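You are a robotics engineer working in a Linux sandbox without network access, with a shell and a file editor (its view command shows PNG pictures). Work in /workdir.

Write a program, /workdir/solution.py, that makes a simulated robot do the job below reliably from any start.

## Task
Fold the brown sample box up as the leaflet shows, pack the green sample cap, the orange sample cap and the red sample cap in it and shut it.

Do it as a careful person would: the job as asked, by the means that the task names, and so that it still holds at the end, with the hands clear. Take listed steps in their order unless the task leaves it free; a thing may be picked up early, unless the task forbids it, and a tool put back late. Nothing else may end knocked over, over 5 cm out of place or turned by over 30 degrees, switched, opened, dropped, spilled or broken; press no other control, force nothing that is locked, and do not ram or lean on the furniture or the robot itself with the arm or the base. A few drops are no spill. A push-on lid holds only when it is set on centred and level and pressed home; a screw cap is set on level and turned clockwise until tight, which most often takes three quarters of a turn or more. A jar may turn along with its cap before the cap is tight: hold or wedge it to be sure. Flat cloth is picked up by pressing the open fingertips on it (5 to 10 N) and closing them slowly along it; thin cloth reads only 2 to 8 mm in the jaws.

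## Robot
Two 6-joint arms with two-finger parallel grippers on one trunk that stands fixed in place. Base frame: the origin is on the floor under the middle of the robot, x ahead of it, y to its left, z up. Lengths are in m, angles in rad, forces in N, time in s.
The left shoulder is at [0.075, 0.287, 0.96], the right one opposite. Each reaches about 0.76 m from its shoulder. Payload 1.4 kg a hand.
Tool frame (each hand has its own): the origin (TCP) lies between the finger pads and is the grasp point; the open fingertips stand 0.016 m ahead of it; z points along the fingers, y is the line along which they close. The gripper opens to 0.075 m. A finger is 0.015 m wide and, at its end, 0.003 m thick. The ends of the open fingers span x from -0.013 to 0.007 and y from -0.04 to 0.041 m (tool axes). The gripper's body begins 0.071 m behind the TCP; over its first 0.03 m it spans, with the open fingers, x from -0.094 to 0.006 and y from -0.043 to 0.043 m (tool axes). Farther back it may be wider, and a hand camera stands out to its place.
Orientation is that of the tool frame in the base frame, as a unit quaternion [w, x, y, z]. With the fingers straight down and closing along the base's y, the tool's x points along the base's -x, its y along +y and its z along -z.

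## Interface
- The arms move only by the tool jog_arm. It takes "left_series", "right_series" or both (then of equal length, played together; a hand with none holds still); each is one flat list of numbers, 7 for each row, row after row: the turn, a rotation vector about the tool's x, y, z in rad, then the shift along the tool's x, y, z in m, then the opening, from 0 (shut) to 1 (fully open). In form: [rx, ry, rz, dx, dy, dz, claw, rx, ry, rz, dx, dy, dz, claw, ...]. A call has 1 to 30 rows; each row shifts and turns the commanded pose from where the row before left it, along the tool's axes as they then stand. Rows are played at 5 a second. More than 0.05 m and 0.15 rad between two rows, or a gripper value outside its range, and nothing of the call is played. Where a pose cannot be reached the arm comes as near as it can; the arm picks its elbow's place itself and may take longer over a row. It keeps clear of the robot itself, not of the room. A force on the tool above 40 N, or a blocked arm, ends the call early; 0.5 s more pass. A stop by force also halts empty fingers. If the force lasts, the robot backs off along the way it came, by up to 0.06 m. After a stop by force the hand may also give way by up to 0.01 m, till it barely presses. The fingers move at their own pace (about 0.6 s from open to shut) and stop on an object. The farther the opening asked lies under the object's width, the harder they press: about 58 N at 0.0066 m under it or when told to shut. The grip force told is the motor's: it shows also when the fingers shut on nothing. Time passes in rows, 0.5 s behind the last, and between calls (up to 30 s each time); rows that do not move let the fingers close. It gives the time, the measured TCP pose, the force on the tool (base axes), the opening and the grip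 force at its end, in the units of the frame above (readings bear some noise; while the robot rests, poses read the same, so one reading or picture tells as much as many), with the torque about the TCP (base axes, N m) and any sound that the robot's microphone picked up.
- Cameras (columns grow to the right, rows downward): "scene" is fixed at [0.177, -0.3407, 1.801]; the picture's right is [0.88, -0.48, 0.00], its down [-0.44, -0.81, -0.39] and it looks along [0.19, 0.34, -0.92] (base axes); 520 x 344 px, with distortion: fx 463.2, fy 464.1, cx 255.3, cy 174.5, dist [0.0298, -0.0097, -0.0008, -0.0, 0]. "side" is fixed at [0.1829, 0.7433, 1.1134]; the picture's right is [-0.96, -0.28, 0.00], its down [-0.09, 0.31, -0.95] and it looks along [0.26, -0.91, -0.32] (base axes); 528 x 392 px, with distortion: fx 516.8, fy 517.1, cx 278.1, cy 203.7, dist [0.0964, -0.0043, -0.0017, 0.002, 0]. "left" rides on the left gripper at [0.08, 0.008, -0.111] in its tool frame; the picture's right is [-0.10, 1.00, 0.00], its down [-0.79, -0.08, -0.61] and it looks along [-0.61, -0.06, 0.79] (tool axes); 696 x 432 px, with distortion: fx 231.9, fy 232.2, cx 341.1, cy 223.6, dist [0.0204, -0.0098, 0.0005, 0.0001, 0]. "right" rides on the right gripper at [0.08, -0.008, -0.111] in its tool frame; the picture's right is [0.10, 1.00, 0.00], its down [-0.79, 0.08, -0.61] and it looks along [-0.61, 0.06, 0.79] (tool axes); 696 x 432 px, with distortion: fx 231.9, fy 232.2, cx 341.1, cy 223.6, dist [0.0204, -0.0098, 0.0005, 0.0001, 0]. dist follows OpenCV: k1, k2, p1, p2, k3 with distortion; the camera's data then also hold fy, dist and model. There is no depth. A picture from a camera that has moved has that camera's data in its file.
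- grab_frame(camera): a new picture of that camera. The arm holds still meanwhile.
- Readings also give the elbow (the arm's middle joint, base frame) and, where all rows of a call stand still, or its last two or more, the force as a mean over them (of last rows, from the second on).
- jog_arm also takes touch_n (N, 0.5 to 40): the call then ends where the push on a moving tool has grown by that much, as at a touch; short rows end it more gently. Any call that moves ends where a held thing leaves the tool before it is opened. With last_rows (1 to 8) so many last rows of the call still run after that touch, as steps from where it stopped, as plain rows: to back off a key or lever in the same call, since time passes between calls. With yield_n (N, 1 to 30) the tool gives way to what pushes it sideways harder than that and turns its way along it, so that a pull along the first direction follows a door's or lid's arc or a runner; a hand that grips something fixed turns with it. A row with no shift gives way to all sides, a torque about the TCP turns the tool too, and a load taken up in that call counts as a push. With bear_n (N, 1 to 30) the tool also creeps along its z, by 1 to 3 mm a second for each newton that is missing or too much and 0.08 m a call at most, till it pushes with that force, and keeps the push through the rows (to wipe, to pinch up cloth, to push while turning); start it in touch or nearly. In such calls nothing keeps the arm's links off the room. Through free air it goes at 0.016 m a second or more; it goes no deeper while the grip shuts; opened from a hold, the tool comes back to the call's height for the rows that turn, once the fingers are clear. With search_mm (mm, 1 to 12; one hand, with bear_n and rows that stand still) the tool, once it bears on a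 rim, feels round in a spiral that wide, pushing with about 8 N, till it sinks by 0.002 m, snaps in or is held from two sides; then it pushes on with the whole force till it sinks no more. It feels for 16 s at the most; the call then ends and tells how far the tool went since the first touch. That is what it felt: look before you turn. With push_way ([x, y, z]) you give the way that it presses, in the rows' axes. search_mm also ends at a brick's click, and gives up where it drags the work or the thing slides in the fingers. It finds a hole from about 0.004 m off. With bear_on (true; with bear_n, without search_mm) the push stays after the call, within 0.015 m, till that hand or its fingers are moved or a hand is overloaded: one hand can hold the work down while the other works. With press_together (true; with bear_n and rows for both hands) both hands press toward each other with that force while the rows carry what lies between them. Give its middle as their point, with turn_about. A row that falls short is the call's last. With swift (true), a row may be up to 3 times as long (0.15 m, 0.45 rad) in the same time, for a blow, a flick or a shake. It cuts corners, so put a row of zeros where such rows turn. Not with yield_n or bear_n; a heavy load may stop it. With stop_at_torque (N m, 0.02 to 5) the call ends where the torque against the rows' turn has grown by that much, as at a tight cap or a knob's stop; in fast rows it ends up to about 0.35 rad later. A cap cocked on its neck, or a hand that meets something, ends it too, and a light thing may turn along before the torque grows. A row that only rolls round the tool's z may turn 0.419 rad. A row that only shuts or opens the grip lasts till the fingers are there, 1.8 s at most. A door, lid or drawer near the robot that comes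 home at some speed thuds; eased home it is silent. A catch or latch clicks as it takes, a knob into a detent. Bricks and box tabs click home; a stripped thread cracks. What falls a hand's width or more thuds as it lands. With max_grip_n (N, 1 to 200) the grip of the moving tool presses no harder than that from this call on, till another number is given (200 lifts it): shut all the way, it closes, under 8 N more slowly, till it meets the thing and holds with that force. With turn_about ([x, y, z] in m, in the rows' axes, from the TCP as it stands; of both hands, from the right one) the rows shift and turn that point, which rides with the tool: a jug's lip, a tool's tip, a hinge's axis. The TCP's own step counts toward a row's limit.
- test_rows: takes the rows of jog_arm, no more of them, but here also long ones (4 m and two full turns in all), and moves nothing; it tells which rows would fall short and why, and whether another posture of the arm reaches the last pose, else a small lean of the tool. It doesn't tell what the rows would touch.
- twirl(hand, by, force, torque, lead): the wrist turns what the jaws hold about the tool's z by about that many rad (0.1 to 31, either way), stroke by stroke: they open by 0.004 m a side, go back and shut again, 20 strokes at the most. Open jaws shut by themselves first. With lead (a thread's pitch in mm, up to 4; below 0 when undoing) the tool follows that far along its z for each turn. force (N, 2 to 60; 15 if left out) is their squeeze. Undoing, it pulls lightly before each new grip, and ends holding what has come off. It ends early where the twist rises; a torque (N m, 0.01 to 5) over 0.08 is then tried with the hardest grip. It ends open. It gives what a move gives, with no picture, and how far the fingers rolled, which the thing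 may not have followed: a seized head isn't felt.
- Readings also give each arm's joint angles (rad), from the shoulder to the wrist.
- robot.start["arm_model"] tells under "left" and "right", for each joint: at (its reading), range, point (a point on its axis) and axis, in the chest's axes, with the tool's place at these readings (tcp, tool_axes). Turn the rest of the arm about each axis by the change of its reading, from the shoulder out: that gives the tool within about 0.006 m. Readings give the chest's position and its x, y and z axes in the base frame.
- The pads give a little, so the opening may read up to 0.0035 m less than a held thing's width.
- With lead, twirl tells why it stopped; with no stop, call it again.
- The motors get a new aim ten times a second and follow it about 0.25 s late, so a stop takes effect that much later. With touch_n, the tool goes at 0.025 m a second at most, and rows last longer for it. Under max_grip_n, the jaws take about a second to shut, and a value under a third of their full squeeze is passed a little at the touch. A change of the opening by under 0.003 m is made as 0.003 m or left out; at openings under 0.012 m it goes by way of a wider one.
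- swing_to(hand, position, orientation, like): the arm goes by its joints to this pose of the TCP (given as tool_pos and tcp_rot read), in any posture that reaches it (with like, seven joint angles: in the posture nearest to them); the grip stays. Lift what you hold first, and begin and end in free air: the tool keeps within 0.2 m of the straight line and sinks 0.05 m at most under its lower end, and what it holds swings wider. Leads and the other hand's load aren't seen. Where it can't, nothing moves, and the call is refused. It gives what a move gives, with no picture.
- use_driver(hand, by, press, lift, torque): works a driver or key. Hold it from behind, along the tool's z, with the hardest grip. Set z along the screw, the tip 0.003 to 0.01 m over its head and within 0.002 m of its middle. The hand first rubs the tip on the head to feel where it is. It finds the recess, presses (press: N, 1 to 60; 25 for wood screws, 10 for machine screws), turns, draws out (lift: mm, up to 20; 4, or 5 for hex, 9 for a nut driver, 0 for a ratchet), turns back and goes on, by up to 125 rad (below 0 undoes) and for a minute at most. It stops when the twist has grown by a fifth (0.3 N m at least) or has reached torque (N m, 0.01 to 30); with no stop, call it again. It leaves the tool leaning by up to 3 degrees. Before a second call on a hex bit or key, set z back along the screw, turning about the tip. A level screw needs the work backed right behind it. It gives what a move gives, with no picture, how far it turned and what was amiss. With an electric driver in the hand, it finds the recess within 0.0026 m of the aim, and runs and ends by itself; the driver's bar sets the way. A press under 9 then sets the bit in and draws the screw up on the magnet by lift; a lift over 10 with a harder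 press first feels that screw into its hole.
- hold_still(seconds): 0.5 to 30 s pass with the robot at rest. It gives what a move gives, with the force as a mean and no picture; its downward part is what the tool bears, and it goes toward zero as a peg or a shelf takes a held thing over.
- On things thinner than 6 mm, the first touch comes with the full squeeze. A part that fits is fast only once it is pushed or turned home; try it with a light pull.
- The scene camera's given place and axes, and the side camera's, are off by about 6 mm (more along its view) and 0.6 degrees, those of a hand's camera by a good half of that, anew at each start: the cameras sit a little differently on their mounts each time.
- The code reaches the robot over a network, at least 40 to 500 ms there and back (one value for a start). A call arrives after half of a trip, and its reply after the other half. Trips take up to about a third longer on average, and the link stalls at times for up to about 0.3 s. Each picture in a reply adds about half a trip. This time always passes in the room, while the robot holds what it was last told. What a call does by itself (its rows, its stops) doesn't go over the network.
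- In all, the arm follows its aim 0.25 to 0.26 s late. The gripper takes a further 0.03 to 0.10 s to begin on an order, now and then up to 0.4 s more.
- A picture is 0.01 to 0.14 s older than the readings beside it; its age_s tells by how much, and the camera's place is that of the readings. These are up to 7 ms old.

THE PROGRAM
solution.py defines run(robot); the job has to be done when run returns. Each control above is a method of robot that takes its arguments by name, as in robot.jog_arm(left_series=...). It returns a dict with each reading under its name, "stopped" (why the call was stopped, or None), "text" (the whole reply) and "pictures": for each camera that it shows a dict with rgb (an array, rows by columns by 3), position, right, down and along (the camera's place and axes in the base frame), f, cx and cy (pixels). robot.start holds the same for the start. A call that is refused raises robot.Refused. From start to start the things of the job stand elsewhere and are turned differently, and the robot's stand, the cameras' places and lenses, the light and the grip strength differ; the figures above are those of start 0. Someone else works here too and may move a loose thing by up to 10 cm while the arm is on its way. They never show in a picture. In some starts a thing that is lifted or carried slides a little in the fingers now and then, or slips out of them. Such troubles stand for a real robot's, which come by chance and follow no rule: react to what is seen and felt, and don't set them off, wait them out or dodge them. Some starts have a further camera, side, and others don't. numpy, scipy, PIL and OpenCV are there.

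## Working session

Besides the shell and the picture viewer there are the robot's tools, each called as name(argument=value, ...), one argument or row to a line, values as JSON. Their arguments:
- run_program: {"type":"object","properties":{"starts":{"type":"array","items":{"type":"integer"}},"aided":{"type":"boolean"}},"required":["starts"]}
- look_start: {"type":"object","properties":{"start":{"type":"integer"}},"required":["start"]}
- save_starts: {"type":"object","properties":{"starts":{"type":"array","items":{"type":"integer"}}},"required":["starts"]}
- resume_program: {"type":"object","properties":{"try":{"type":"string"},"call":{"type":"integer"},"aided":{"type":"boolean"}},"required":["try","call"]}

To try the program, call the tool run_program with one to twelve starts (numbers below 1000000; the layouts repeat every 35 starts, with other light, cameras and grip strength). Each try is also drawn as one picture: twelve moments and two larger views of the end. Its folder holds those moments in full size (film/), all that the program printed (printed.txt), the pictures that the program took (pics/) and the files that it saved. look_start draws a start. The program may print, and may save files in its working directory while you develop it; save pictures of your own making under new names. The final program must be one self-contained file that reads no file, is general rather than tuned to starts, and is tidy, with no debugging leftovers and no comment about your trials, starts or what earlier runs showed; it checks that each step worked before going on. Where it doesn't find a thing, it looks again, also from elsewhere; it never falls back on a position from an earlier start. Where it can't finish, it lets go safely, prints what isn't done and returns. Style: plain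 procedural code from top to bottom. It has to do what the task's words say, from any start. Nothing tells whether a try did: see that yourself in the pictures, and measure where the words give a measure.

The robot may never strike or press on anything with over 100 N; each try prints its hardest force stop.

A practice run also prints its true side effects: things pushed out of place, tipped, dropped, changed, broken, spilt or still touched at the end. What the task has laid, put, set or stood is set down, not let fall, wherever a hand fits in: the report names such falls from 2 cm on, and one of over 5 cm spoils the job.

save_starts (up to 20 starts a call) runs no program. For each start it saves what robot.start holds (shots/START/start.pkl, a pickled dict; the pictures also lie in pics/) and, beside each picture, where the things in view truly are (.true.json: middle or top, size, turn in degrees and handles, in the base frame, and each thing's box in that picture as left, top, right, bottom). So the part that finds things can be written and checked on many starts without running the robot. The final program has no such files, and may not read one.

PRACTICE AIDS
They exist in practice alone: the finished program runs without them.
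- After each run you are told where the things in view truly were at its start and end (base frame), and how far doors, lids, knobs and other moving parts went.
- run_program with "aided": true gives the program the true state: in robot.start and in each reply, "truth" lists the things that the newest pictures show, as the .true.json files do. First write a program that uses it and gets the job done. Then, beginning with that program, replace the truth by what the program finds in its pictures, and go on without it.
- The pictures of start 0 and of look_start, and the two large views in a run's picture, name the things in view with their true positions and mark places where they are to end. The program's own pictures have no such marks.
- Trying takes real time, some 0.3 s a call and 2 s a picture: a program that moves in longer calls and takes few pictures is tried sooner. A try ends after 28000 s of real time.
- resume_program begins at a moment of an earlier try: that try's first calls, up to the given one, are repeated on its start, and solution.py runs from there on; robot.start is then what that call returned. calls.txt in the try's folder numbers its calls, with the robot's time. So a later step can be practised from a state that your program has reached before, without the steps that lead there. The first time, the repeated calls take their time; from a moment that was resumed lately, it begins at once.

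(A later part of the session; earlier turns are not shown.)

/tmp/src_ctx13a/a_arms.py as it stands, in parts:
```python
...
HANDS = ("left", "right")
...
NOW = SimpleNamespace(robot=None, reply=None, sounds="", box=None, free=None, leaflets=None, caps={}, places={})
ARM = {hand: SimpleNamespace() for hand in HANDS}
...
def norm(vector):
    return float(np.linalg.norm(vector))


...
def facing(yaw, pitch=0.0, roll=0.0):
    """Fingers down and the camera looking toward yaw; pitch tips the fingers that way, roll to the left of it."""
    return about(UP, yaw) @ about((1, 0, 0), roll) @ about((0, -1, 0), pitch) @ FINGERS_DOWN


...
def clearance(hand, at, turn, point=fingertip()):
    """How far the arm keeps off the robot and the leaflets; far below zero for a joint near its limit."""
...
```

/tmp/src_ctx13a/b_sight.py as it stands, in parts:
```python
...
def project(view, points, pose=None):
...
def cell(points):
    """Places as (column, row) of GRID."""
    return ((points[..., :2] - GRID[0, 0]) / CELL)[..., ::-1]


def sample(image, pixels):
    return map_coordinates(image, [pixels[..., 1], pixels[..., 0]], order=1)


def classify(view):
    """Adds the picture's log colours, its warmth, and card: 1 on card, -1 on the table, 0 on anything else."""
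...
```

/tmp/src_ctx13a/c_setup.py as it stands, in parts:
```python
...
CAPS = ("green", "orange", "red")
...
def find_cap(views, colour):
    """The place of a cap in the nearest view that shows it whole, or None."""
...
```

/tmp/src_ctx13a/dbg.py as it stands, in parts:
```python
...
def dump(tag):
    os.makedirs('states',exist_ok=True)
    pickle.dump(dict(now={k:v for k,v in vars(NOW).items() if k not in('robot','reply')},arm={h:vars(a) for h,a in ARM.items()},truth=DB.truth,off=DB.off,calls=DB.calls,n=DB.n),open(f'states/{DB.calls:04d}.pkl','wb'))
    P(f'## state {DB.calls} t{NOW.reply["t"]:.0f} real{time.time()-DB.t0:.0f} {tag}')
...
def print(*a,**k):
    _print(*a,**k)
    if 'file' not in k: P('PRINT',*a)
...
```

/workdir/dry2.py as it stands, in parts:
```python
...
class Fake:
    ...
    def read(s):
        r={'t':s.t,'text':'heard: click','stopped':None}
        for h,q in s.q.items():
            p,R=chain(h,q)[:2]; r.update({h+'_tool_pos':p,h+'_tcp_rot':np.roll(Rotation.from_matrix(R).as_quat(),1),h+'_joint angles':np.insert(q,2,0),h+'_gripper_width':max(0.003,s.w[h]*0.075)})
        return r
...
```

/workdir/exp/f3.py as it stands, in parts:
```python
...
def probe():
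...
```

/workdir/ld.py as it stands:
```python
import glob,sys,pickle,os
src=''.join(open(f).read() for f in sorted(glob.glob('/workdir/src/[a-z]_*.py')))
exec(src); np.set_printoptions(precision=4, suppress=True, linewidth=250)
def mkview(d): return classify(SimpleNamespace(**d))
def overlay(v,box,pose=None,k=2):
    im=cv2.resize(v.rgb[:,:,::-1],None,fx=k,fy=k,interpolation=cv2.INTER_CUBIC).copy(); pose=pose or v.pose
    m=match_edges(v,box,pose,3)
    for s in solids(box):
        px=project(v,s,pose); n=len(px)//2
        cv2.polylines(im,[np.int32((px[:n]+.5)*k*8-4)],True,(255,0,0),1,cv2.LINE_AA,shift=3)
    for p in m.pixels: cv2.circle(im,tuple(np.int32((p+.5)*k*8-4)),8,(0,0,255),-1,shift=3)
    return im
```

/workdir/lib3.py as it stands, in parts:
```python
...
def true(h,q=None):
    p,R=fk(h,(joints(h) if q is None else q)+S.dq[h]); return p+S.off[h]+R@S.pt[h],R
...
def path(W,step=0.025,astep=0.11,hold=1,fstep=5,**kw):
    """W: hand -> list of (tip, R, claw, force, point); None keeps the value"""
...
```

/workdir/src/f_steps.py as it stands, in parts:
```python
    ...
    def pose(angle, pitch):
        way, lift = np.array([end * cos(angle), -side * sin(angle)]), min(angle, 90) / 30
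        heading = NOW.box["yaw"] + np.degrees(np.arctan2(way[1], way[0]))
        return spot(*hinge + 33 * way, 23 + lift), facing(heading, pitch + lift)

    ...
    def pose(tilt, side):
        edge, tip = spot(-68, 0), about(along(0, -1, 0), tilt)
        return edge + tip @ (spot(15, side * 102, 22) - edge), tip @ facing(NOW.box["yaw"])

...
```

View /workdir/v/a.png

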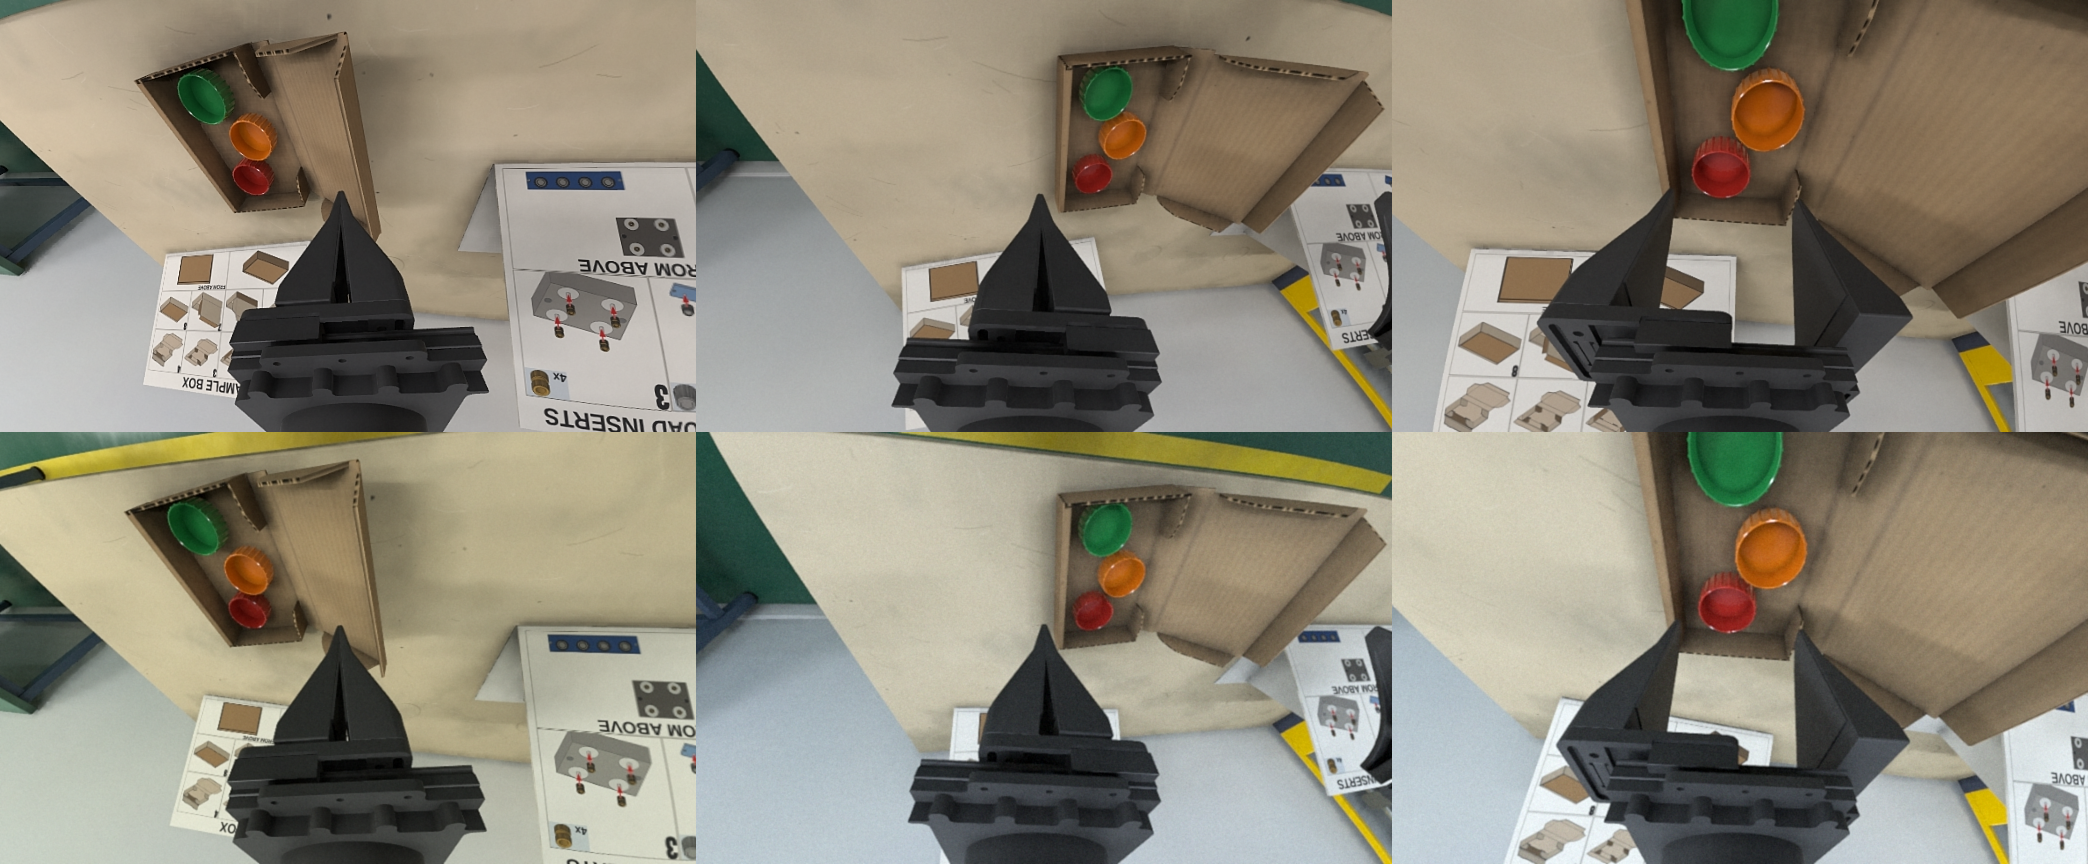

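```bash
cd /workdir && f() { sed -E 's/ (LS|RS|LFE|RFE|LBE|RBE|WT|IW|FW|LF|LW|RW|BW|lid)-?[0-9]+//g' | cut -c1-330; }; sed -n '/step the back/,$p' runs/065_start43/out.txt | f | grep -v "^## \|^rise\|^leave\|^locate" | head -48; echo; sed -n '/step the back/,/raise_lid/p' runs/065_start14/out.txt | f | head -40; cat runs/065_start42/out.txt | tail -22 | f; grep -h "^carry_cap:13" runs/06*/out.txt | grep -o " w[0-9]*" | sort | uniq -c
```

```text
MOVE CAP green [0.263  0.3869] -> [ 0.216 -0.112]
come:3           t747 l[392 24 97] e[-0 -4 8] w75 F[-0 -3 -0] r[-328 127 170] e[1 4 -0] w0 F[-0 -3 1] box[-3 -0 -0.4]
carry_cap:3      t749 l[393 27 81] e[1 -1 2] w75 F[-1 -0 1] box[-3 -0 -0.4]
  cap green 1 [0.2584 0.3887] [6.8 0.3]
carry_cap:8      t751 l[396 32 36] e[2 -1 1] w75 F[-1 -0 2] box[-3 -0 -0.4]
carry_cap:9      t752 l[396 32 35] e[2 -1 0] w75 F[-1 -0 2] box[-3 -0 -0.4]
carry_cap:10     t754 l[394 33 9] e[0 0 -0] w75 F[-1 -0 2] box[-3 -0 -0.4]
carry_cap:13     t757 l[395 34 8] e[0 1 -1] w56 F[-1 0 2] box[-3 -0 -0.4]
carry_cap:15     t765 l[-94 147 58] e[2 3 -5] w56 F[6 1 -0] box[-3 -0 -0.4]
carry_cap:17     t767 l[-92 147 61] e[4 3 -2] w56 F[7 2 -0] box[-3 -0 -0.4]
carry_cap:18     t769 l[-90 141 9] e[5 -3 -2] w56 F[0 -0 4] box[-3 -0 -0.4]
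carry_cap:23     t771 l[-97 133 90] e[-1 -12 -1] w66 F[-0 0 -2] box[-3 -0 -0.4]
MOVE CAP green [ 0.2185 -0.1065] -> [ 0.256 -0.22 ]
  !! 774.9 ["stopped in row 14 (right hand): the arm was blocked (arm near the robot's body); the commanded pose is now the measured one"]
come:3           t775 r[-121 127 92] e[0 0 0] w75 F[0 -1 -2] l[268 7 177] e[0 0 0] w66 F[-1 2 -1] box[-3 -0 -0.5]
PRINT green cap: a move was cut short (stopped in row 14 (right hand): the arm was blocked (arm near the robot's body); the commanded pose is now the measured one)
  cap green 3 [ 0.2195 -0.0937] [-5.2 12.8]
come:3           t786 l[-84 137 91] e[-6 -1 2] w75 F[4 1 0] r[-330 132 175] e[-1 9 5] w75 F[1 -4 1] box[-3 -0 -0.4]
carry_cap:3      t788 l[-82 137 79] e[-4 -1 0] w75 F[-0 0 2] box[-3 -0 -0.4]
  cap green 1 [ 0.2205 -0.1112] [-4.2 -4.7]
carry_cap:8      t790 l[-105 133 41] e[-10 -7 6] w75 F[4 -0 1] box[-3 -0 -0.4]
  !! 790.8 ["left hand out of reach, approached as far as the arm can: row 1 (row 1: the arm would meet the robot's body; short by 0.012 m and 0.017 rad)"]
carry_cap:9      t791 l[-106 134 41] e[0 0 0] w75 F[2 -1 1] box[-3 -0 -0.4]
PRINT green cap: a move was cut short (None)
  cap green 3 [ 0.2175 -0.0953] [-7.1 11.2]
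  !! 803.4 ["right hand out of reach, approached as far as the arm can: row 11 (row 11: the arm would meet the robot's body; short by 0.02 m and 0.105 rad)"]
come:3           t803 r[-97 141 91] e[0 0 0] w75 F[0 -0 2] l[301 39 169] e[0 0 0] w75 F[-0 -3 1] box[-3 -0 -0.5]
PRINT green cap: a move was cut short (None)
  cap green 3 [ 0.2174 -0.0948] [-7.3 11.7]
  !! 814.1 ["left hand out of reach, approached as far as the arm can: row 13 (row 13: the arm would meet the robot's body; short by 0.006 m and 0.017 rad)"]
come:3           t814 l[-67 144 86] e[0 0 0] w75 F[4 1 0] r[-329 127 166] e[0 0 0] w75 F[-0 -3 0] box[-3 -0 -0.4]
PRINT green cap: a move was cut short (None)
  cap green 3 [ 0.2175 -0.0949] [-7.2 11.6]
  !! 825.8 ["right hand out of reach, approached as far as the arm can: row 14 (row 14: the arm would meet the robot's body; short by 0.014 m and 0.105 rad)"]
come:3           t826 r[-94 141 90] e[0 0 0] w75 F[1 -4 -0] l[296 27 161] e[0 0 0] w75 F[-1 -3 0] box[-3 -0 -0.5]
PRINT green cap: a move was cut short (None)
  cap green 3 [ 0.2181 -0.0948] [-6.5 11.7]
  !! 836.5 ["right hand out of reach, approached as far as the arm can: row 9 (row 9: the arm would meet the robot's body; short by 0.008 m and 0.035 rad)"]
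come:3           t836 r[-83 141 92] e[0 0 0] w75 F[-0 -0 2] l[309 30 175] e[0 0 0] w75 F[-2 -3 1] box[-3 -0 -0.5]
PRINT green cap: a move was cut short (None)
  cap green 3 [ 0.2184 -0.0948] [-6.2 11.7]
  !! 847.0 ["left hand out of reach, approached as far as the arm can: row 13 (row 13: the arm would meet the robot's body; short by 0.004 m and 0.017 rad)"]
come:3           t847 l[-68 142 82] e[0 0 0] w75 F[4 -0 1] r[-332 131 165] e[0 0 0] w75 F[0 -4 0] box[-3 -0 -0.4]
PRINT green cap: a move was cut short (None)
  cap green 3 [ 0.2177 -0.0948] [-6.9 11.7]
PRINT Stopped: couldn't move the green cap. Not done: the back wall, the wings and the flap, packing the caps, shutting the lid.

## state 388 t750 real1494 step the back wall
MOVE CAP green [0.2327 0.4155] -> [ 0.236 -0.184]
come:3           t754 l[481 41 99] e[0 -2 10] w75 F[2 -2 0] r[-272 111 172] e[1 -2 2] w0 F[1 1 -2] box[-1 0 -0.2]
carry_cap:3      t756 l[482 45 82] e[1 1 3] w75 F[-1 0 2] box[-1 0 -0.2]
  cap green 1 [0.2332 0.4217] [5.5 2.3]
carry_cap:8      t758 l[489 42 39] e[2 -1 4] w75 F[-1 -0 2] box[-1 0 -0.2]
carry_cap:9      t759 l[489 43 35] e[2 1 -0] w75 F[-1 -1 2] box[-1 0 -0.2]
carry_cap:10     t761 l[486 44 9] e[-0 2 0] w75 F[-1 -1 2] box[-1 0 -0.2]
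carry_cap:13     t763 l[487 43 9] e[1 1 -0] w56 F[-0 -1 2] box[-1 0 -0.2]
carry_cap:15     t772 l[-106 136 52] e[7 11 -11] w56 F[7 2 -0] box[-1 0 -0.1]
carry_cap:17     t773 l[-118 126 59] e[-4 1 -4] w56 F[1 0 -2] box[-1 0 -0.1]
  !! 775.1 ["left hand out of reach, approached as far as the arm can: row 7 (row 7: the arm would meet the robot's body; short by 0.004 m and 0.0 rad)"]
carry_cap:18     t775 l[-114 124 13] e[0 0 0] w56 F[-1 -1 2] box[-1 0 -0.1]
PRINT green cap: a move was cut short (None)
  !! 776.0 ["left hand out of reach, approached as far as the arm can: row 1 (row 1: the arm would meet the robot's body; short by 0.014 m and 0.017 rad)"]
back_off:9       t776 l[-114 124 13] e[0 0 0] w56 F[-0 0 1] box[-1 0 -0.1]
rise:5           t777 l[-117 122 78] e[-2 -2 -6] w56 F[-0 0 -1] box[-1 0 -0.1]
locate:6         t782 l[351 -2 173] e[3 -7 3] w74 F[-1 -3 1] r[-228 82 173] e[-2 -5 3] w75 F[-0 4 -2] box[-1 0 0.1]
  cap green 3 [ 0.2358 -0.1858] [-1.9  4.8]
come:3           t785 r[-120 129 93] e[-4 3 4] w75 F[0 -3 -0] l[363 15 173] e[2 -8 3] w74 F[-1 -2 0] box[-1 0 -0.1]
carry_cap:3      t786 r[-118 127 79] e[-3 1 0] w75 F[-1 -0 2] box[-1 0 -0.1]
  cap green 1 [ 0.2385 -0.1933] [ 0.8 -2.7]
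carry_cap:8      t788 r[-128 123 36] e[-5 -1 1] w75 F[1 0 2] box[-1 0 -0.1]
carry_cap:9      t790 r[-127 124 35] e[-3 -0 -0] w75 F[-1 -0 2] box[-1 0 -0.1]
carry_cap:10     t791 r[-125 126 9] e[-2 2 0] w75 F[-1 -0 2] box[-1 0 -0.1]
carry_cap:13     t794 r[-125 126 9] e[-2 2 -0] w56 F[-1 -1 3] box[-1 0 -0.1]
carry_cap:15     t799 r[-114 124 69] e[-0 -1 6] w56 F[-2 2 -0] box[-1 0 -0.1]
carry_cap:17     t800 r[-115 127 62] e[-1 2 -1] w56 F[0 0 2] box[-1 0 -0.1]
carry_cap:18     t803 r[-115 126 12] e[-1 1 1] w56 F[0 0 2] box[-1 0 -0.1]
carry_cap:23     t805 r[-111 116 95] e[2 -9 4] w66 F[-0 0 -2] box[-1 0 -0.1]
## state 416 t805 real1573 cap
MOVE CAP green [ 0.2349 -0.1852] -> [ 0.272 -0.296]
come:3           t806 r[-116 123 95] e[-1 -4 6] w75 F[1 -3 0] l[363 16 172] e[3 -7 2] w74 F[-3 -3 0] box[-1 0 -0.1]
carry_cap:3      t808 r[-117 126 80] e[-2 -1 1] w75 F[1 0 2] box[-1 0 -0.1]
  cap green 1 [ 0.2349 -0.1842] [-0.8 -3.6]
carry_cap:8      t810 r[-114 127 35] e[-1 0 0] w75 F[-1 -0 2] box[-1 0 -0.1]
carry_cap:10     t812 r[-116 125 10] e[-3 -2 1] w75 F[0 -0 2] box[-1 0 -0.1]
carry_cap:13     t814 r[-117 127 8] e[-3 1 -1] w56 F[-0 -0 2] box[-1 0 -0.1]
carry_cap:15     t819 r[-235 107 44] e[-6 1 1] w56 F[2 3 0] box[-1 0 0.1]
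carry_cap:17     t820 r[-231 105 43] e[-1 -0 0] w56 F[-0 2 1] box[-1 0 0.1]
   left [-0.5  0.6 -0.1  0.6 -0.2  2.6] [ 0.8  0.1 -0.7] [-0.1 -0.7] [-1.4  3.5  2.9] [-0.37 -0.09  0.07]
   right [ 0.5  1.2  0.5 -2.4  0.7  0.6] [-1.  -0.6  3.8] [ 0.2 -1.3] [-5.2 -0.8  6.9] [-0.36 -0.08  0.16]
   rms at tcp [0.57 0.53 0.78 0.08 0.12 0.23] max [1.39 1.55 1.71 0.15 0.26 0.64]
  cap green 16 [0.51   0.3842] [3.  9.8]
  cap orange 16 [ 0.3668 -0.1553] [5.9 4.3]
  cap red 16 [ 0.4657 -0.2709] [10.7 -5.2]
places {'pivot': [0.43, 0.007], 'right side': [0.41, 0.035, 194.0], 'left side': [0.41, -0.035, 166.0], 'front': [0.42, 0.014, 98.0], 'lid': [0.422, 0.0, 98.0], 'right wing': [0.422, 0.01, 225.0], 'left wing': [0.422, -0.07, 135.0], 'flap': [0.422, 0.0, 86.0]} edges [ 0.292  0.732 -0.336] caps {'green': array([0.51  , 0.3842]), 
## state 36 t73 real146 step the sides
MOVE CAP green [0.51   0.3842] -> [0.376 0.472]
PRINT green cap: the green cap is out of reach
leave:2          t77 l[-260 -188 211] e[1 6 1] w75 F[-1 -0 -2]  box[-0 0 0.1]
leave:2          t78 r[372 -301 213] e[2 6 1] w75 F[-1 -0 -1]  box[-0 0 0.1]
locate:6         t80 l[-247 -176 168] e[-0 -1 -2] w75 F[-1 1 2] r[323 -277 168] e[-1 -0 -2] w75 F[1 1 2]  box[0 0 0.0]
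  cap green 3 None 
locate:6         t84 l[-65 -136 171] e[1 -1 1] w75 F[-3 -4 -2] r[165 -179 169] e[-4 -2 -1] w75 F[2 -5 -1]  box[-0 0 0.0]
  cap green 3 None 
locate:6         t90 l[-389 -219 172] e[-3 1 2] w75 F[0 3 1] r[442 -369 171] e[2 -1 1] w75 F[2 3 1]  box[-0 0 0.1]
  cap green 3 None 
PRINT Stopped: the green cap isn't to be seen. Not done: the sides, the ears, the front wall, the back wall, the wings and the flap, packing the caps, shutting the lid.
leave:2          t93 l[-389 -218 212] e[-0 1 1] w75 F[0 -1 -3]  box[-0 -0 -0.1]
leave:2          t94 r[446 -365 212] e[4 4 1] w75 F[0 -1 -1]  box[-0 -0 -0.1]
## state 52 t94 real193 end
      1  w55
     37  w56
     18  w57
      2  w59
```

```bash
cd /workdir && cat kfit2.py | head -50; ls exp | tr '\n' ' '; grep -l test_rows exp/*; python3 - <<'E'
import pickle
d=pickle.load(open('/workdir/probe.pkl','rb')); print(type(d),len(d)); print(d[0] if isinstance(d,list) else d.keys())
E
cat > t2.py <<'E'
exec(open('ld.py').read())
ims=[]
for n in range(18,27):
    d=pickle.load(open(f'runs/065_start42/views/{n:03d}.pkl','rb')); ims.append(cv2.resize(d['rgb'][:,:,::-1],(600,380)))
cv2.imwrite('v/a.png',np.vstack([np.hstack(ims[i:i+3]) for i in(0,3,6)]))
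E
python3 t2.py
```

```text
exec(open('ld.py').read())
from scipy.optimize import minimize
D=pickle.load(open('probe.pkl','rb'))
Pp=np.array([d[4] for d in D]); R=np.array([d[5] for d in D]); y=np.array([1 if d[2]=='ok' else -1 for d in D]); S=np.array([SIDE[d[1]] for d in D])
def marg(x):
    B=x[:16].reshape(4,4).copy(); T=x[16:19]; rs,top=x[19],x[20]
    C=Pp[:,None]*1e3+np.einsum('nij,kj->nki',R,B[:,:3]*[1,0,1])
    m1=np.linalg.norm(np.maximum(np.abs(C)-T,0),axis=2)-B[:,3]
    d=np.hypot(C[...,0]-60,np.abs(C[...,1])-300); m2=np.hypot(d,np.maximum(C[...,2]-top,0))-rs-B[:,3]
    return np.minimum(m1,m2).min(1),m1,m2
x0=np.r_[GUARD_BALLS.ravel()*1e3,TRUNK*1e3,60,1000.]
sd=np.r_[[10.]*16,10,40,15,20,40]
def cost(x): m=marg(x)[0]; return np.logaddexp(0,-y*m/2).sum()+0.5*(((x-x0)/sd)**2).sum()
r=minimize(cost,x0,method='BFGS'); x=r.x; print(r.fun,cost(x0)); print(np.round(x[:16].reshape(4,4)),np.round(x[16:]))
m,m1,m2=marg(x); print('body',np.round(np.sort(m[y<0])[::-1][:25])); print('ok',np.round(np.sort(m[y>0])[:25]))
for i in np.argsort(-m*(y<0))[:10]:
    yaw=np.degrees(np.arctan2(-R[i,1,0],-R[i,0,0])); print(round(m[i]),D[i][1],D[i][0],np.round(Pp[i]*1e3),round(yaw),np.round(m1[i]),np.round(m2[i]),np.round(np.degrees(D[i][6])))
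e1.py e10.py e11.py e12.py e13.py e14.py e15.py e16.py e17.py e18.py e19.py e2.py e20.py e21.py e22.py e23.py e24.py e25.py e26.py e27.py e28.py e29.py e3.py e30.py e31.py e32.py e33.py e34.py e35.py e36.py e37.py e4.py e5.py e6.py e7.py e8.py e9.py f1.py f2.py f3.py f4.py p1.py p2.py p3.py p4.py p5.py p6.py exp/e18.py
exp/e3.py
exp/f3.py
<class 'list'> 1560
('_start1', 'left', 'ok', np.float64(0.06756659600335913), array([0.21673948, 0.50880519, 0.81228311]), array([[-0.12930152, -0.98818552,  0.082283  ],
       [-0.98566793,  0.13715105,  0.09822585],
       [-0.10835056, -0.06840296, -0.99175662]]), array([-1.0081055 ,  0.21572172,  2.29526169,  0.50326992,  1.55359861,
        0.42960735]), 'every row is in reach')
```

View /workdir/v/a.png

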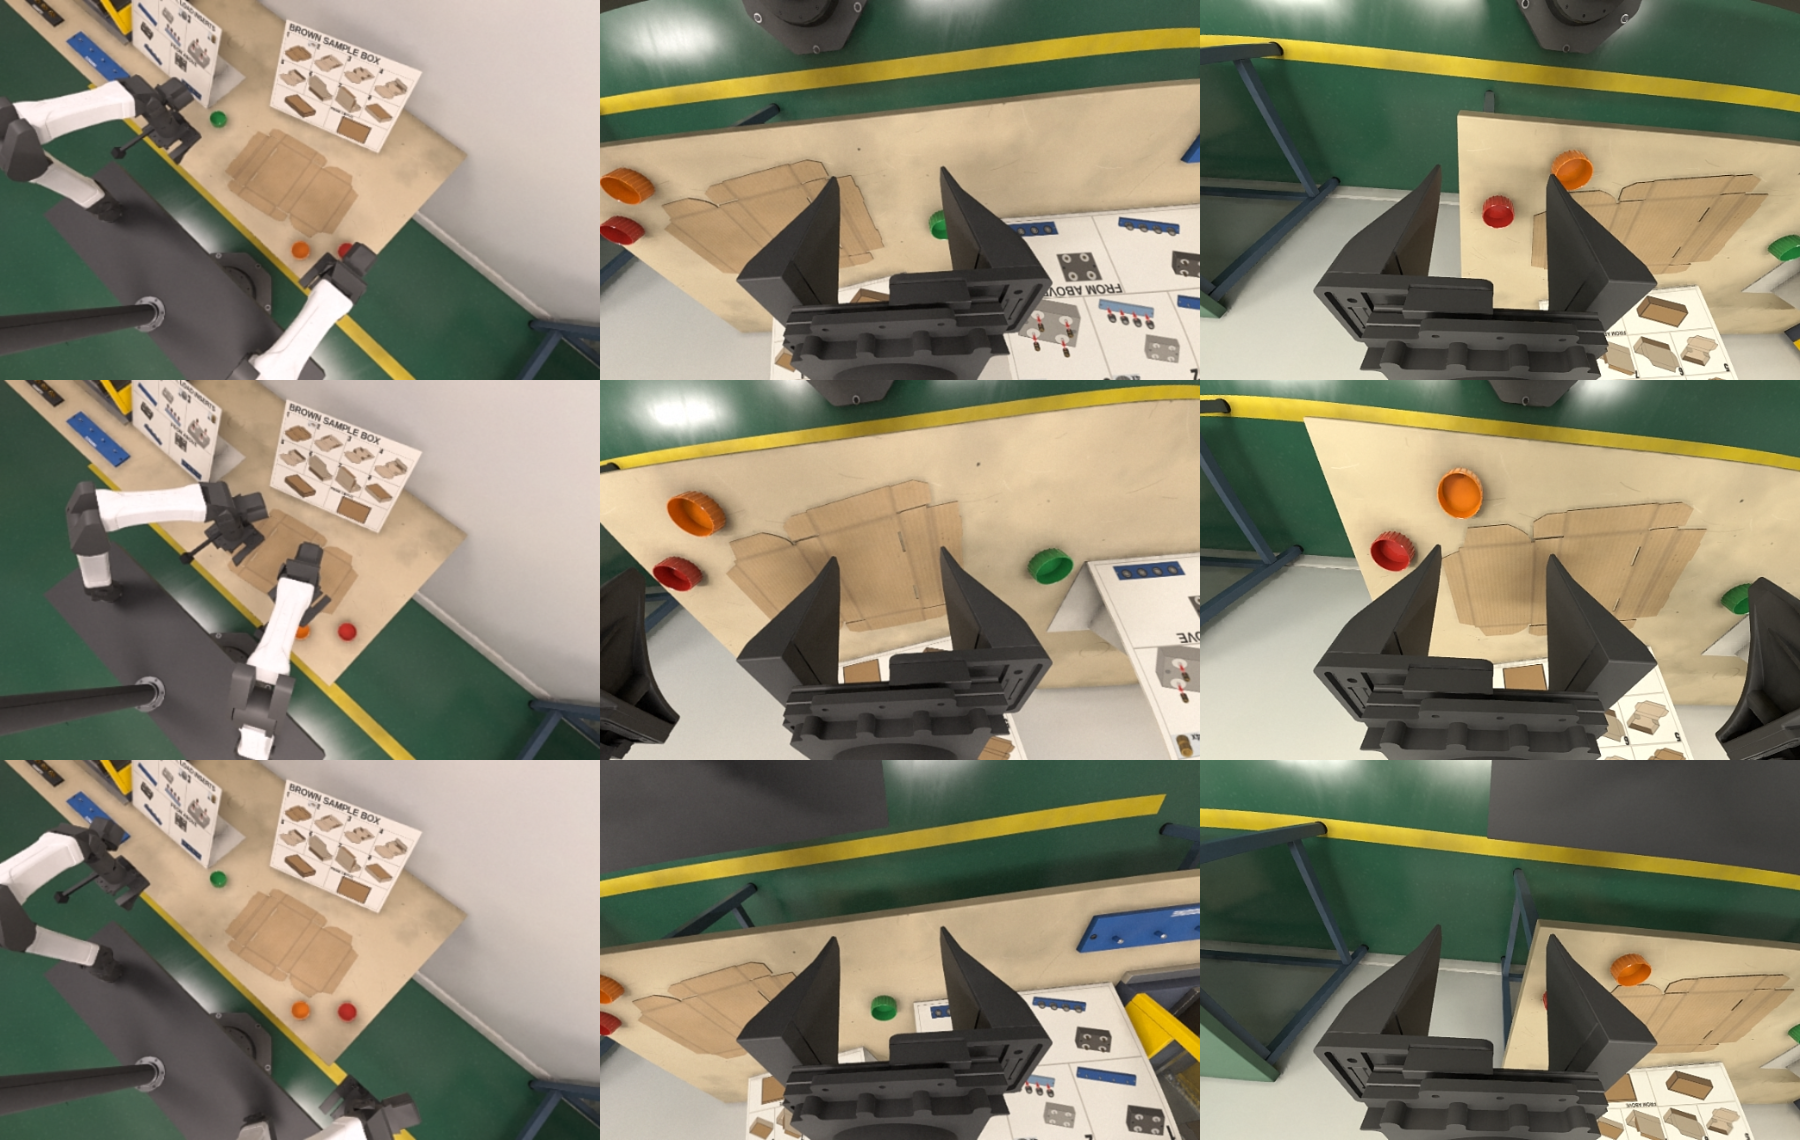

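```bash
cd /workdir && ls runs | tail -30 | tr '\n' ' '; cat > col.py <<'E'
exec(open('ld.py').read())
import json
from collections import defaultdict
rows=[]
def add(tag,v,caps):
    red,green,blue=np.moveaxis(v.logs,-1,0)
    tb=(v.card<-0.9)&(v.light>-0.5); T=np.median(v.logs[tb],axis=0) if tb.sum()>500 else None
    if T is None: return
    for c,p in zip(CAPS,caps):
        px=project(v,np.array(p)[None]+[0,0,0.005])[0]; d=norm(np.array(p)-v.pose[0]); r=int(0.012/d*v.f)
        x,y=np.int32(px)
        if r<x<v.rgb.shape[1]-r and r<y<v.rgb.shape[0]-r and (np.array(p)-v.pose[0])@v.pose[1][:,2]>0.05:
            L=v.logs[y-r:y+r+1,x-r:x+r+1].reshape(-1,3); sat=L.max(1)-L.min(1)
            if np.median(sat)>0.5 and np.median(L.max(1))>np.log(45):
                m=np.median(L,axis=0); rows.append((tag,v.camera,c,m[0]-m[1],m[1]-m[2],T[0]-T[1],T[1]-T[2]))
for r in sorted(glob.glob('runs/06*')):
    for f in sorted(glob.glob(r+'/views/*.pkl'))[:17]:
        d=pickle.load(open(f,'rb'))
        if len(d['truth'].get('caps',[]))==3 and int(f[-7:-4])<18 and 'rgb' in d: add(r[5:],mkview(d),d['truth']['caps'])
for n in range(35):
    S=pickle.load(open(f'shots/{n}/start.pkl','rb'))
    for cam,pic in S['pictures'].items():
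        if cam=='side': continue
        v=SimpleNamespace(**pic,camera=cam); v.pose=np.array(v.position),np.array([v.right,v.down,v.along]).T; classify(v)
        T=json.load(open(f'shots/{n}/pics/000_scene.true.json')); T=T if isinstance(T,list) else T['things']
        caps=[t['centre'] for t in T if t['name']=='sample cap']
        if len(caps)==3: add(f's{n}',v,caps)
pickle.dump(rows,open('v/col.pkl','wb'))
for c in CAPS:
    A=np.array([r[3:] for r in rows if r[2]==c]); 
    A=A[(A[:,0]<0) if c=='green' else (A[:,0]>0.4)]
    q=[0,2,10,50,90,98,100]
    print(c,len(A)); print(' r-g',np.percentile(A[:,0],q).round(2),' rel',np.percentile(A[:,0]-A[:,2],q).round(2)); print(' g-b',np.percentile(A[:,1],q).round(2),' rel',np.percentile(A[:,1]-A[:,3],q).round(2))
A=np.array([r[3:] for r in rows]); print('table',np.percentile(A[:,2],q).round(2),np.percentile(A[:,3],q).round(2))
print([np.round(r[3:],2) for r in rows if r[0]=='065_start42' and r[2]=='green'])
E
python3 col.py; cat > t2.py <<'E'
exec(open('ld.py').read())
S=pickle.load(open('runs/065_start42/states/0036.pkl','rb')); vars(NOW).update(S['now'])
for h in HANDS: vars(ARM[h]).update(S['arm'][h])
print(sample(NOW.leaflets,cell(np.array([[0.51,0.384],[0.376,0.472]]))))
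for p in (0,10,20,30,40):
    print(p,[int(1e3*min(clearance('left',np.array([0.51,0.384,z]),facing(y,p)) for z in (0.75,0.83))) for y in range(-90,91,15)],[int(1e3*min(clearance('left',np.array([0.376,0.472,z]),facing(y,p)) for z in (0.75,0.83))) for y in range(-90,91,15)])
im=np.uint8(NOW.free*120+(NOW.leaflets==0)*250); cv2.circle(im,tuple(np.int32(cell(np.array([.51,.384])))),7,255); cv2.imwrite('v/a.png',cv2.resize(im[::-1,::-1],None,fx=2,fy=2))
E
python3 t2.py
```

```text
058_start1 058_start12 058_start29 058_start7 059_start1 059_start12 059_start29 059_start7 060_start0 060_start29 060_start7 061_start1 061_start12 061_start17 062_start1 062_start2 062_start3 062_start4 062_start8 062_start9 063_start12 064_start12 065_start14 065_start19 065_start23 065_start32 065_start37 065_start42 065_start43 065_start64 green 264
 r-g [-1.53 -1.47 -1.35 -1.01 -0.69 -0.57 -0.44]  rel [-1.58 -1.54 -1.43 -1.1  -0.8  -0.64 -0.53]
 g-b [0.3  0.44 0.53 0.64 0.73 0.78 0.84]  rel [0.17 0.3  0.38 0.48 0.57 0.61 0.64]
orange 271
 r-g [0.4  0.51 0.61 0.69 0.81 0.9  0.99]  rel [0.3  0.45 0.53 0.6  0.71 0.8  0.87]
 g-b [0.26 0.51 0.85 1.36 2.34 2.64 2.91]  rel [0.08 0.39 0.69 1.2  2.15 2.46 2.7 ]
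red 294
 r-g [0.48 0.67 0.96 1.24 1.58 1.7  2.01]  rel [0.39 0.57 0.88 1.15 1.5  1.62 1.91]
 g-b [-0.03  0.03  0.07  0.19  0.28  0.33  0.39]  rel [-0.14 -0.11 -0.08  0.05  0.09  0.12  0.19]
table [0.02 0.03 0.05 0.08 0.12 0.14 0.16] [0.08 0.1  0.11 0.15 0.21 0.24 0.25]
[array([-1.05,  0.71,  0.15,  0.19], dtype=float32), array([-1.06,  0.67,  0.12,  0.21], dtype=float32), array([-0.69,  0.68,  0.11,  0.24], dtype=float32), array([-1.23,  0.77,  0.12,  0.21], dtype=float32), array([-1.13,  0.72,  0.12,  0.21], dtype=float32), array([-0.72,  0.67,  0.12,  0.21], dtype=float32), array([-1.19,  0.77,  0.12,  0.21], dtype=float32), array([-0.7 ,  0.69,  0.1 ,  0.24], dtype=float32), array([-0.61,  0.62,  0.1 ,  0.24], dtype=float32), array([-0.7 ,  0.63,  0.11,  0.24], dtype=float32), array([-0.69,  0.71,  0.1 ,  0.24], dtype=float32), array([-0.67,  0.64,  0.11,  0.24], dtype=float32)]
[0.    0.131]
0 [-25, -29, -28, -26, -24, -25, -29, -29, -31, -38, -45, -45, -43] [-1000, 51, 43, 38, 38, 40, 40, 41, 46, 53, 61, 71, 82]
10 [-43, -44, -45, -45, -45, -45, -45, -45, -45, -45, -45, -45, -45] [-1000, 72, 71, 70, 70, 70, 72, 73, 74, 76, 78, 82, 85]
20 [-45, -45, -45, -45, -45, -45, -45, -40, -38, -35, -34, -35, -39] [-1000, 84, 95, 99, 102, 101, 92, 81, 88, 87, 82, 77, 72]
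30 [-45, -31, -24, -26, -24, -26, -27, -24, -17, -8, -5, -12, -18] [-1000, -1000, 104, 120, 130, 108, 79, 65, 74, 95, 86, 72, 59]
40 [-1000, -31, -5, 4, 5, 3, 2, 4, 10, 17, 22, 15, 10] [-1000, -1000, 113, 139, 142, 103, 70, 54, 64, 87, 95, 75, 54]
```

View /workdir/v/a.png

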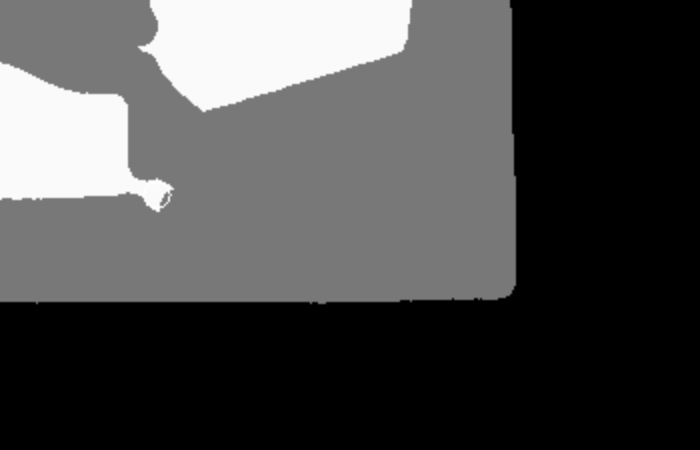

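```bash
cd /workdir && cat > col2.py <<'E'
exec(open('ld.py').read())
import json
V=[]
for r in sorted(glob.glob('runs/06*')):
    if not os.path.exists(r+'/views/001.pkl'): continue
    for f in sorted(glob.glob(r+'/views/*.pkl'))[:17]:
        d=pickle.load(open(f,'rb'))
        if len(d['truth'].get('caps',[]))==3 and int(f[-7:-4]) in (1,2,3,4,6,9,11,13,16): V.append((r[5:]+f[-8:-4],mkview(d),d['truth']['caps']))
for n in range(35):
    S=pickle.load(open(f'shots/{n}/start.pkl','rb'))
    for cam,pic in S['pictures'].items():
        if cam=='side': continue
        v=SimpleNamespace(**pic,camera=cam); v.pose=np.array(v.position),np.array([v.right,v.down,v.along]).T; classify(v)
        T=json.load(open(f'shots/{n}/pics/000_scene.true.json')); T=T if isinstance(T,list) else T['things']
        caps=[t['centre'] for t in T if t['name']=='sample cap']
        if len(caps)==3: V.append((f's{n}{cam}',v,caps))
for t,v,c in V:
    tb=(v.card<-0.9)&(v.light>-0.5); v.T=np.median(v.logs[tb],axis=0) if tb.sum()>300 else np.array([.08,0,-.15])
old=cap_colours
def make(a,b,c,d,e):
    def f(v):
        red,green,blue=np.moveaxis(v.logs-v.T,-1,0)
        fiery=(red-green>c)&(red-blue>d); yellowish=green-blue>e*(red-green)
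        return {"green":(green-red>a)&(green-blue>b),"orange":fiery&yellowish,"red":fiery&~yellowish}
    return f
def score(f):
    global cap_colours
    cap_colours=f; out=[]
    for k,c in enumerate(CAPS):
        ok=0;bad=[]
        for t,v,caps in V:
            p=find_cap([v],c)
            if p is None: continue
            if norm(p-caps[k][:2])<0.045: ok+=1
            else: bad.append((t,np.round(p,2).tolist()))
        out.append(f'{c} {ok} bad{len(bad)} {bad[:2]}')
    return ' | '.join(out)
print(len(V),'old',score(old))
for p in ((0.55,0.24,0.33,0.65,0.5),(0.4,0.24,0.28,0.6,0.45),(0.4,0.28,0.28,0.5,0.4),(0.3,0.2,0.22,0.5,0.35),(0.3,0.28,0.33,0.5,0.45)): print(p,score(make(*p)))
# floor pixels
G=[]
for t,v,c in V:
    if v.camera!='scene': continue
    L=v.logs-v.T; fl=(L[...,1]-L[...,0]>0.4); G.append(np.percentile((L[...,1]-L[...,2])[fl],[50,90,97]))
print(np.percentile(G,[0,50,100],axis=0).round(2))
E
time python3 col2.py
```

```text
285 old green 89 bad6 [('061_start12/011', [0.43, 0.49]), ('065_start23/011', [0.46, 0.39])] | orange 186 bad4 [('061_start1/004', [0.5, -0.15]), ('062_start1/004', [0.5, -0.15])] | red 147 bad13 [('060_start0/002', [0.47, -0.2]), ('061_start1/004', [0.36, -0.23])]
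(0.55, 0.24, 0.33, 0.65, 0.5) green 117 bad6 [('061_start12/011', [0.43, 0.49]), ('065_start23/011', [0.46, 0.39])] | orange 190 bad6 [('061_start1/002', [0.48, -0.15]), ('061_start1/004', [0.5, -0.15])] | red 151 bad13 [('060_start0/002', [0.47, -0.2]), ('061_start1/004', [0.36, -0.23])]
(0.4, 0.24, 0.28, 0.6, 0.45) green 151 bad9 [('061_start12/011', [0.43, 0.49]), ('061_start17/003', [0.4, 0.25])] | orange 192 bad6 [('061_start1/002', [0.48, -0.15]), ('061_start1/004', [0.5, -0.15])] | red 166 bad14 [('060_start0/002', [0.47, -0.2]), ('061_start1/004', [0.36, -0.23])]
(0.4, 0.28, 0.28, 0.5, 0.4) green 137 bad7 [('061_start12/011', [0.43, 0.49]), ('061_start17/003', [0.4, 0.25])] | orange 194 bad6 [('061_start1/002', [0.48, -0.15]), ('061_start1/004', [0.5, -0.15])] | red 178 bad15 [('060_start0/002', [0.47, -0.2]), ('061_start1/004', [0.36, -0.23])]
(0.3, 0.2, 0.22, 0.5, 0.35) green 160 bad12 [('061_start12/011', [0.43, 0.49]), ('061_start17/003', [0.4, 0.25])] | orange 194 bad6 [('061_start1/002', [0.48, -0.15]), ('061_start1/004', [0.5, -0.15])] | red 178 bad15 [('060_start0/002', [0.47, -0.2]), ('061_start1/004', [0.36, -0.23])]
(0.3, 0.28, 0.33, 0.5, 0.45) green 137 bad8 [('061_start12/011', [0.43, 0.49]), ('061_start17/003', [0.4, 0.25])] | orange 192 bad6 [('061_start1/002', [0.48, -0.15]), ('061_start1/004', [0.5, -0.15])] | red 178 bad15 [('060_start0/002', [0.47, -0.2]), ('061_start1/004', [0.36, -0.23])]
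[[-0.01  0.02  0.03]
 [ 0.02  0.05  0.07]
 [ 0.06  0.12  0.5 ]]
real	0m30.642s
user	0m24.911s
sys	0m5.909s
```

```bash
cd /workdir; ls; wc -l src/*.py; cat b.sh; cat sv.sh
```

```text
b.sh
cal.py
cal2.py
cal3.py
callat.sh
col.py
col2.py
d2.py
d2.sh
design.py
dry.py
dry2.py
exp
fit0.py
flap.py
flap2.py
geo.py
kfit.py
kfit2.py
kin.py
last.sh
ld.py
lg.py
lib0.py
lib1.py
lib2.py
lib3.py
maps.pkl
maps.py
mk.sh
mont.py
out.txt
pics
poses.pkl
probe.pkl
runs
s2.sh
scan.py
shots
show.sh
solution.py
src
start0
sv.sh
t.py
t2.py
v
vis.py
wing.py
wing2.py
  339 src/a_arms.py
  270 src/b_sight.py
  169 src/c_setup.py
  302 src/d_moves.py
  117 src/dbg.py
  150 src/e_caps.py
  370 src/f_steps.py
   22 src/z_run.py
 1739 total
#!/bin/bash
cd /workdir; cat src/[a-z]_*.py src/dbg.py "$@" > solution.py; python3 -m pyflakes solution.py 2>/dev/null | head; python3 -c "compile(open('solution.py').read(),'s','exec')"
#!/bin/bash
# compact summary of a run's out.txt: only the changed angles per survey
python3 - "$@" <<'PY'
import sys,re,glob
for f in sys.argv[1:]:
    f=glob.glob(f'/workdir/runs/{f}/out.txt')[0]; print('==',f.split('/')[-2]); prev=set(); line=''; acts=[]; call=0
    for l in open(f):
        l=l.rstrip(); w=l.split()
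        if not w: continue
        if l.startswith('SURVEY'):
            body=l.split(' box[')[0].split()[4:]; cur=set(body); err=re.search(r'box\[(.*?)\]',l); e=[float(x) for x in err.group(1).split()] if err else [0]
            ch=[b for b in body if b not in prev and not any(re.match(r'([A-Za-z]+)(-?\d+)',b).group(1)==re.match(r'([A-Za-z]+)(-?\d+)',p).group(1) and abs(int(re.match(r'([A-Za-z]+)(-?\d+)',b).group(2))-int(re.match(r'([A-Za-z]+)(-?\d+)',p).group(2)))<3 and ('(' in b)==('(' in p) for p in prev)]
            a=acts[-1] if acts else '-'; acts=[]
            pose=f"{float(w[1])*1e3:.0f},{float(w[2])*1e3:.0f},{float(w[3]):.0f}"
            pend=f" | {a}:"+(' '.join(ch) if ch or a not in('drag','carry') else '')+(' '+pose if a in('drag','carry') else '')+(f' ERR{e}' if max(map(abs,e))>4.5 else ''); prev=cur; line+=pend
        elif l.startswith('## state'):
            if 'survey' in l: line+=f'@{w[2]}'
            elif 'cap' != w[-1]: print(line); line=f'{" ".join(w[2:4]+w[5:])}'
        elif l.startswith(('PRINT','Traceback')) or l.startswith('  !!') : line+=' <'+l.strip()[:130].replace('PRINT ','')+'>'
        elif l.startswith('MOVE CAP'): line+=' cap:'+w[2]
        elif ':' in w[0] and w[0].split(':')[0] in('drag_stroke','carry_stroke','pinch','fold','fold_ear','fold_on_lid','raise_front','roll_front','lift_lid','raise_lid','close_lid','carry_cap'): acts.append(w[0].split(':')[0].replace('_stroke',''))
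    print(line)
PY
```

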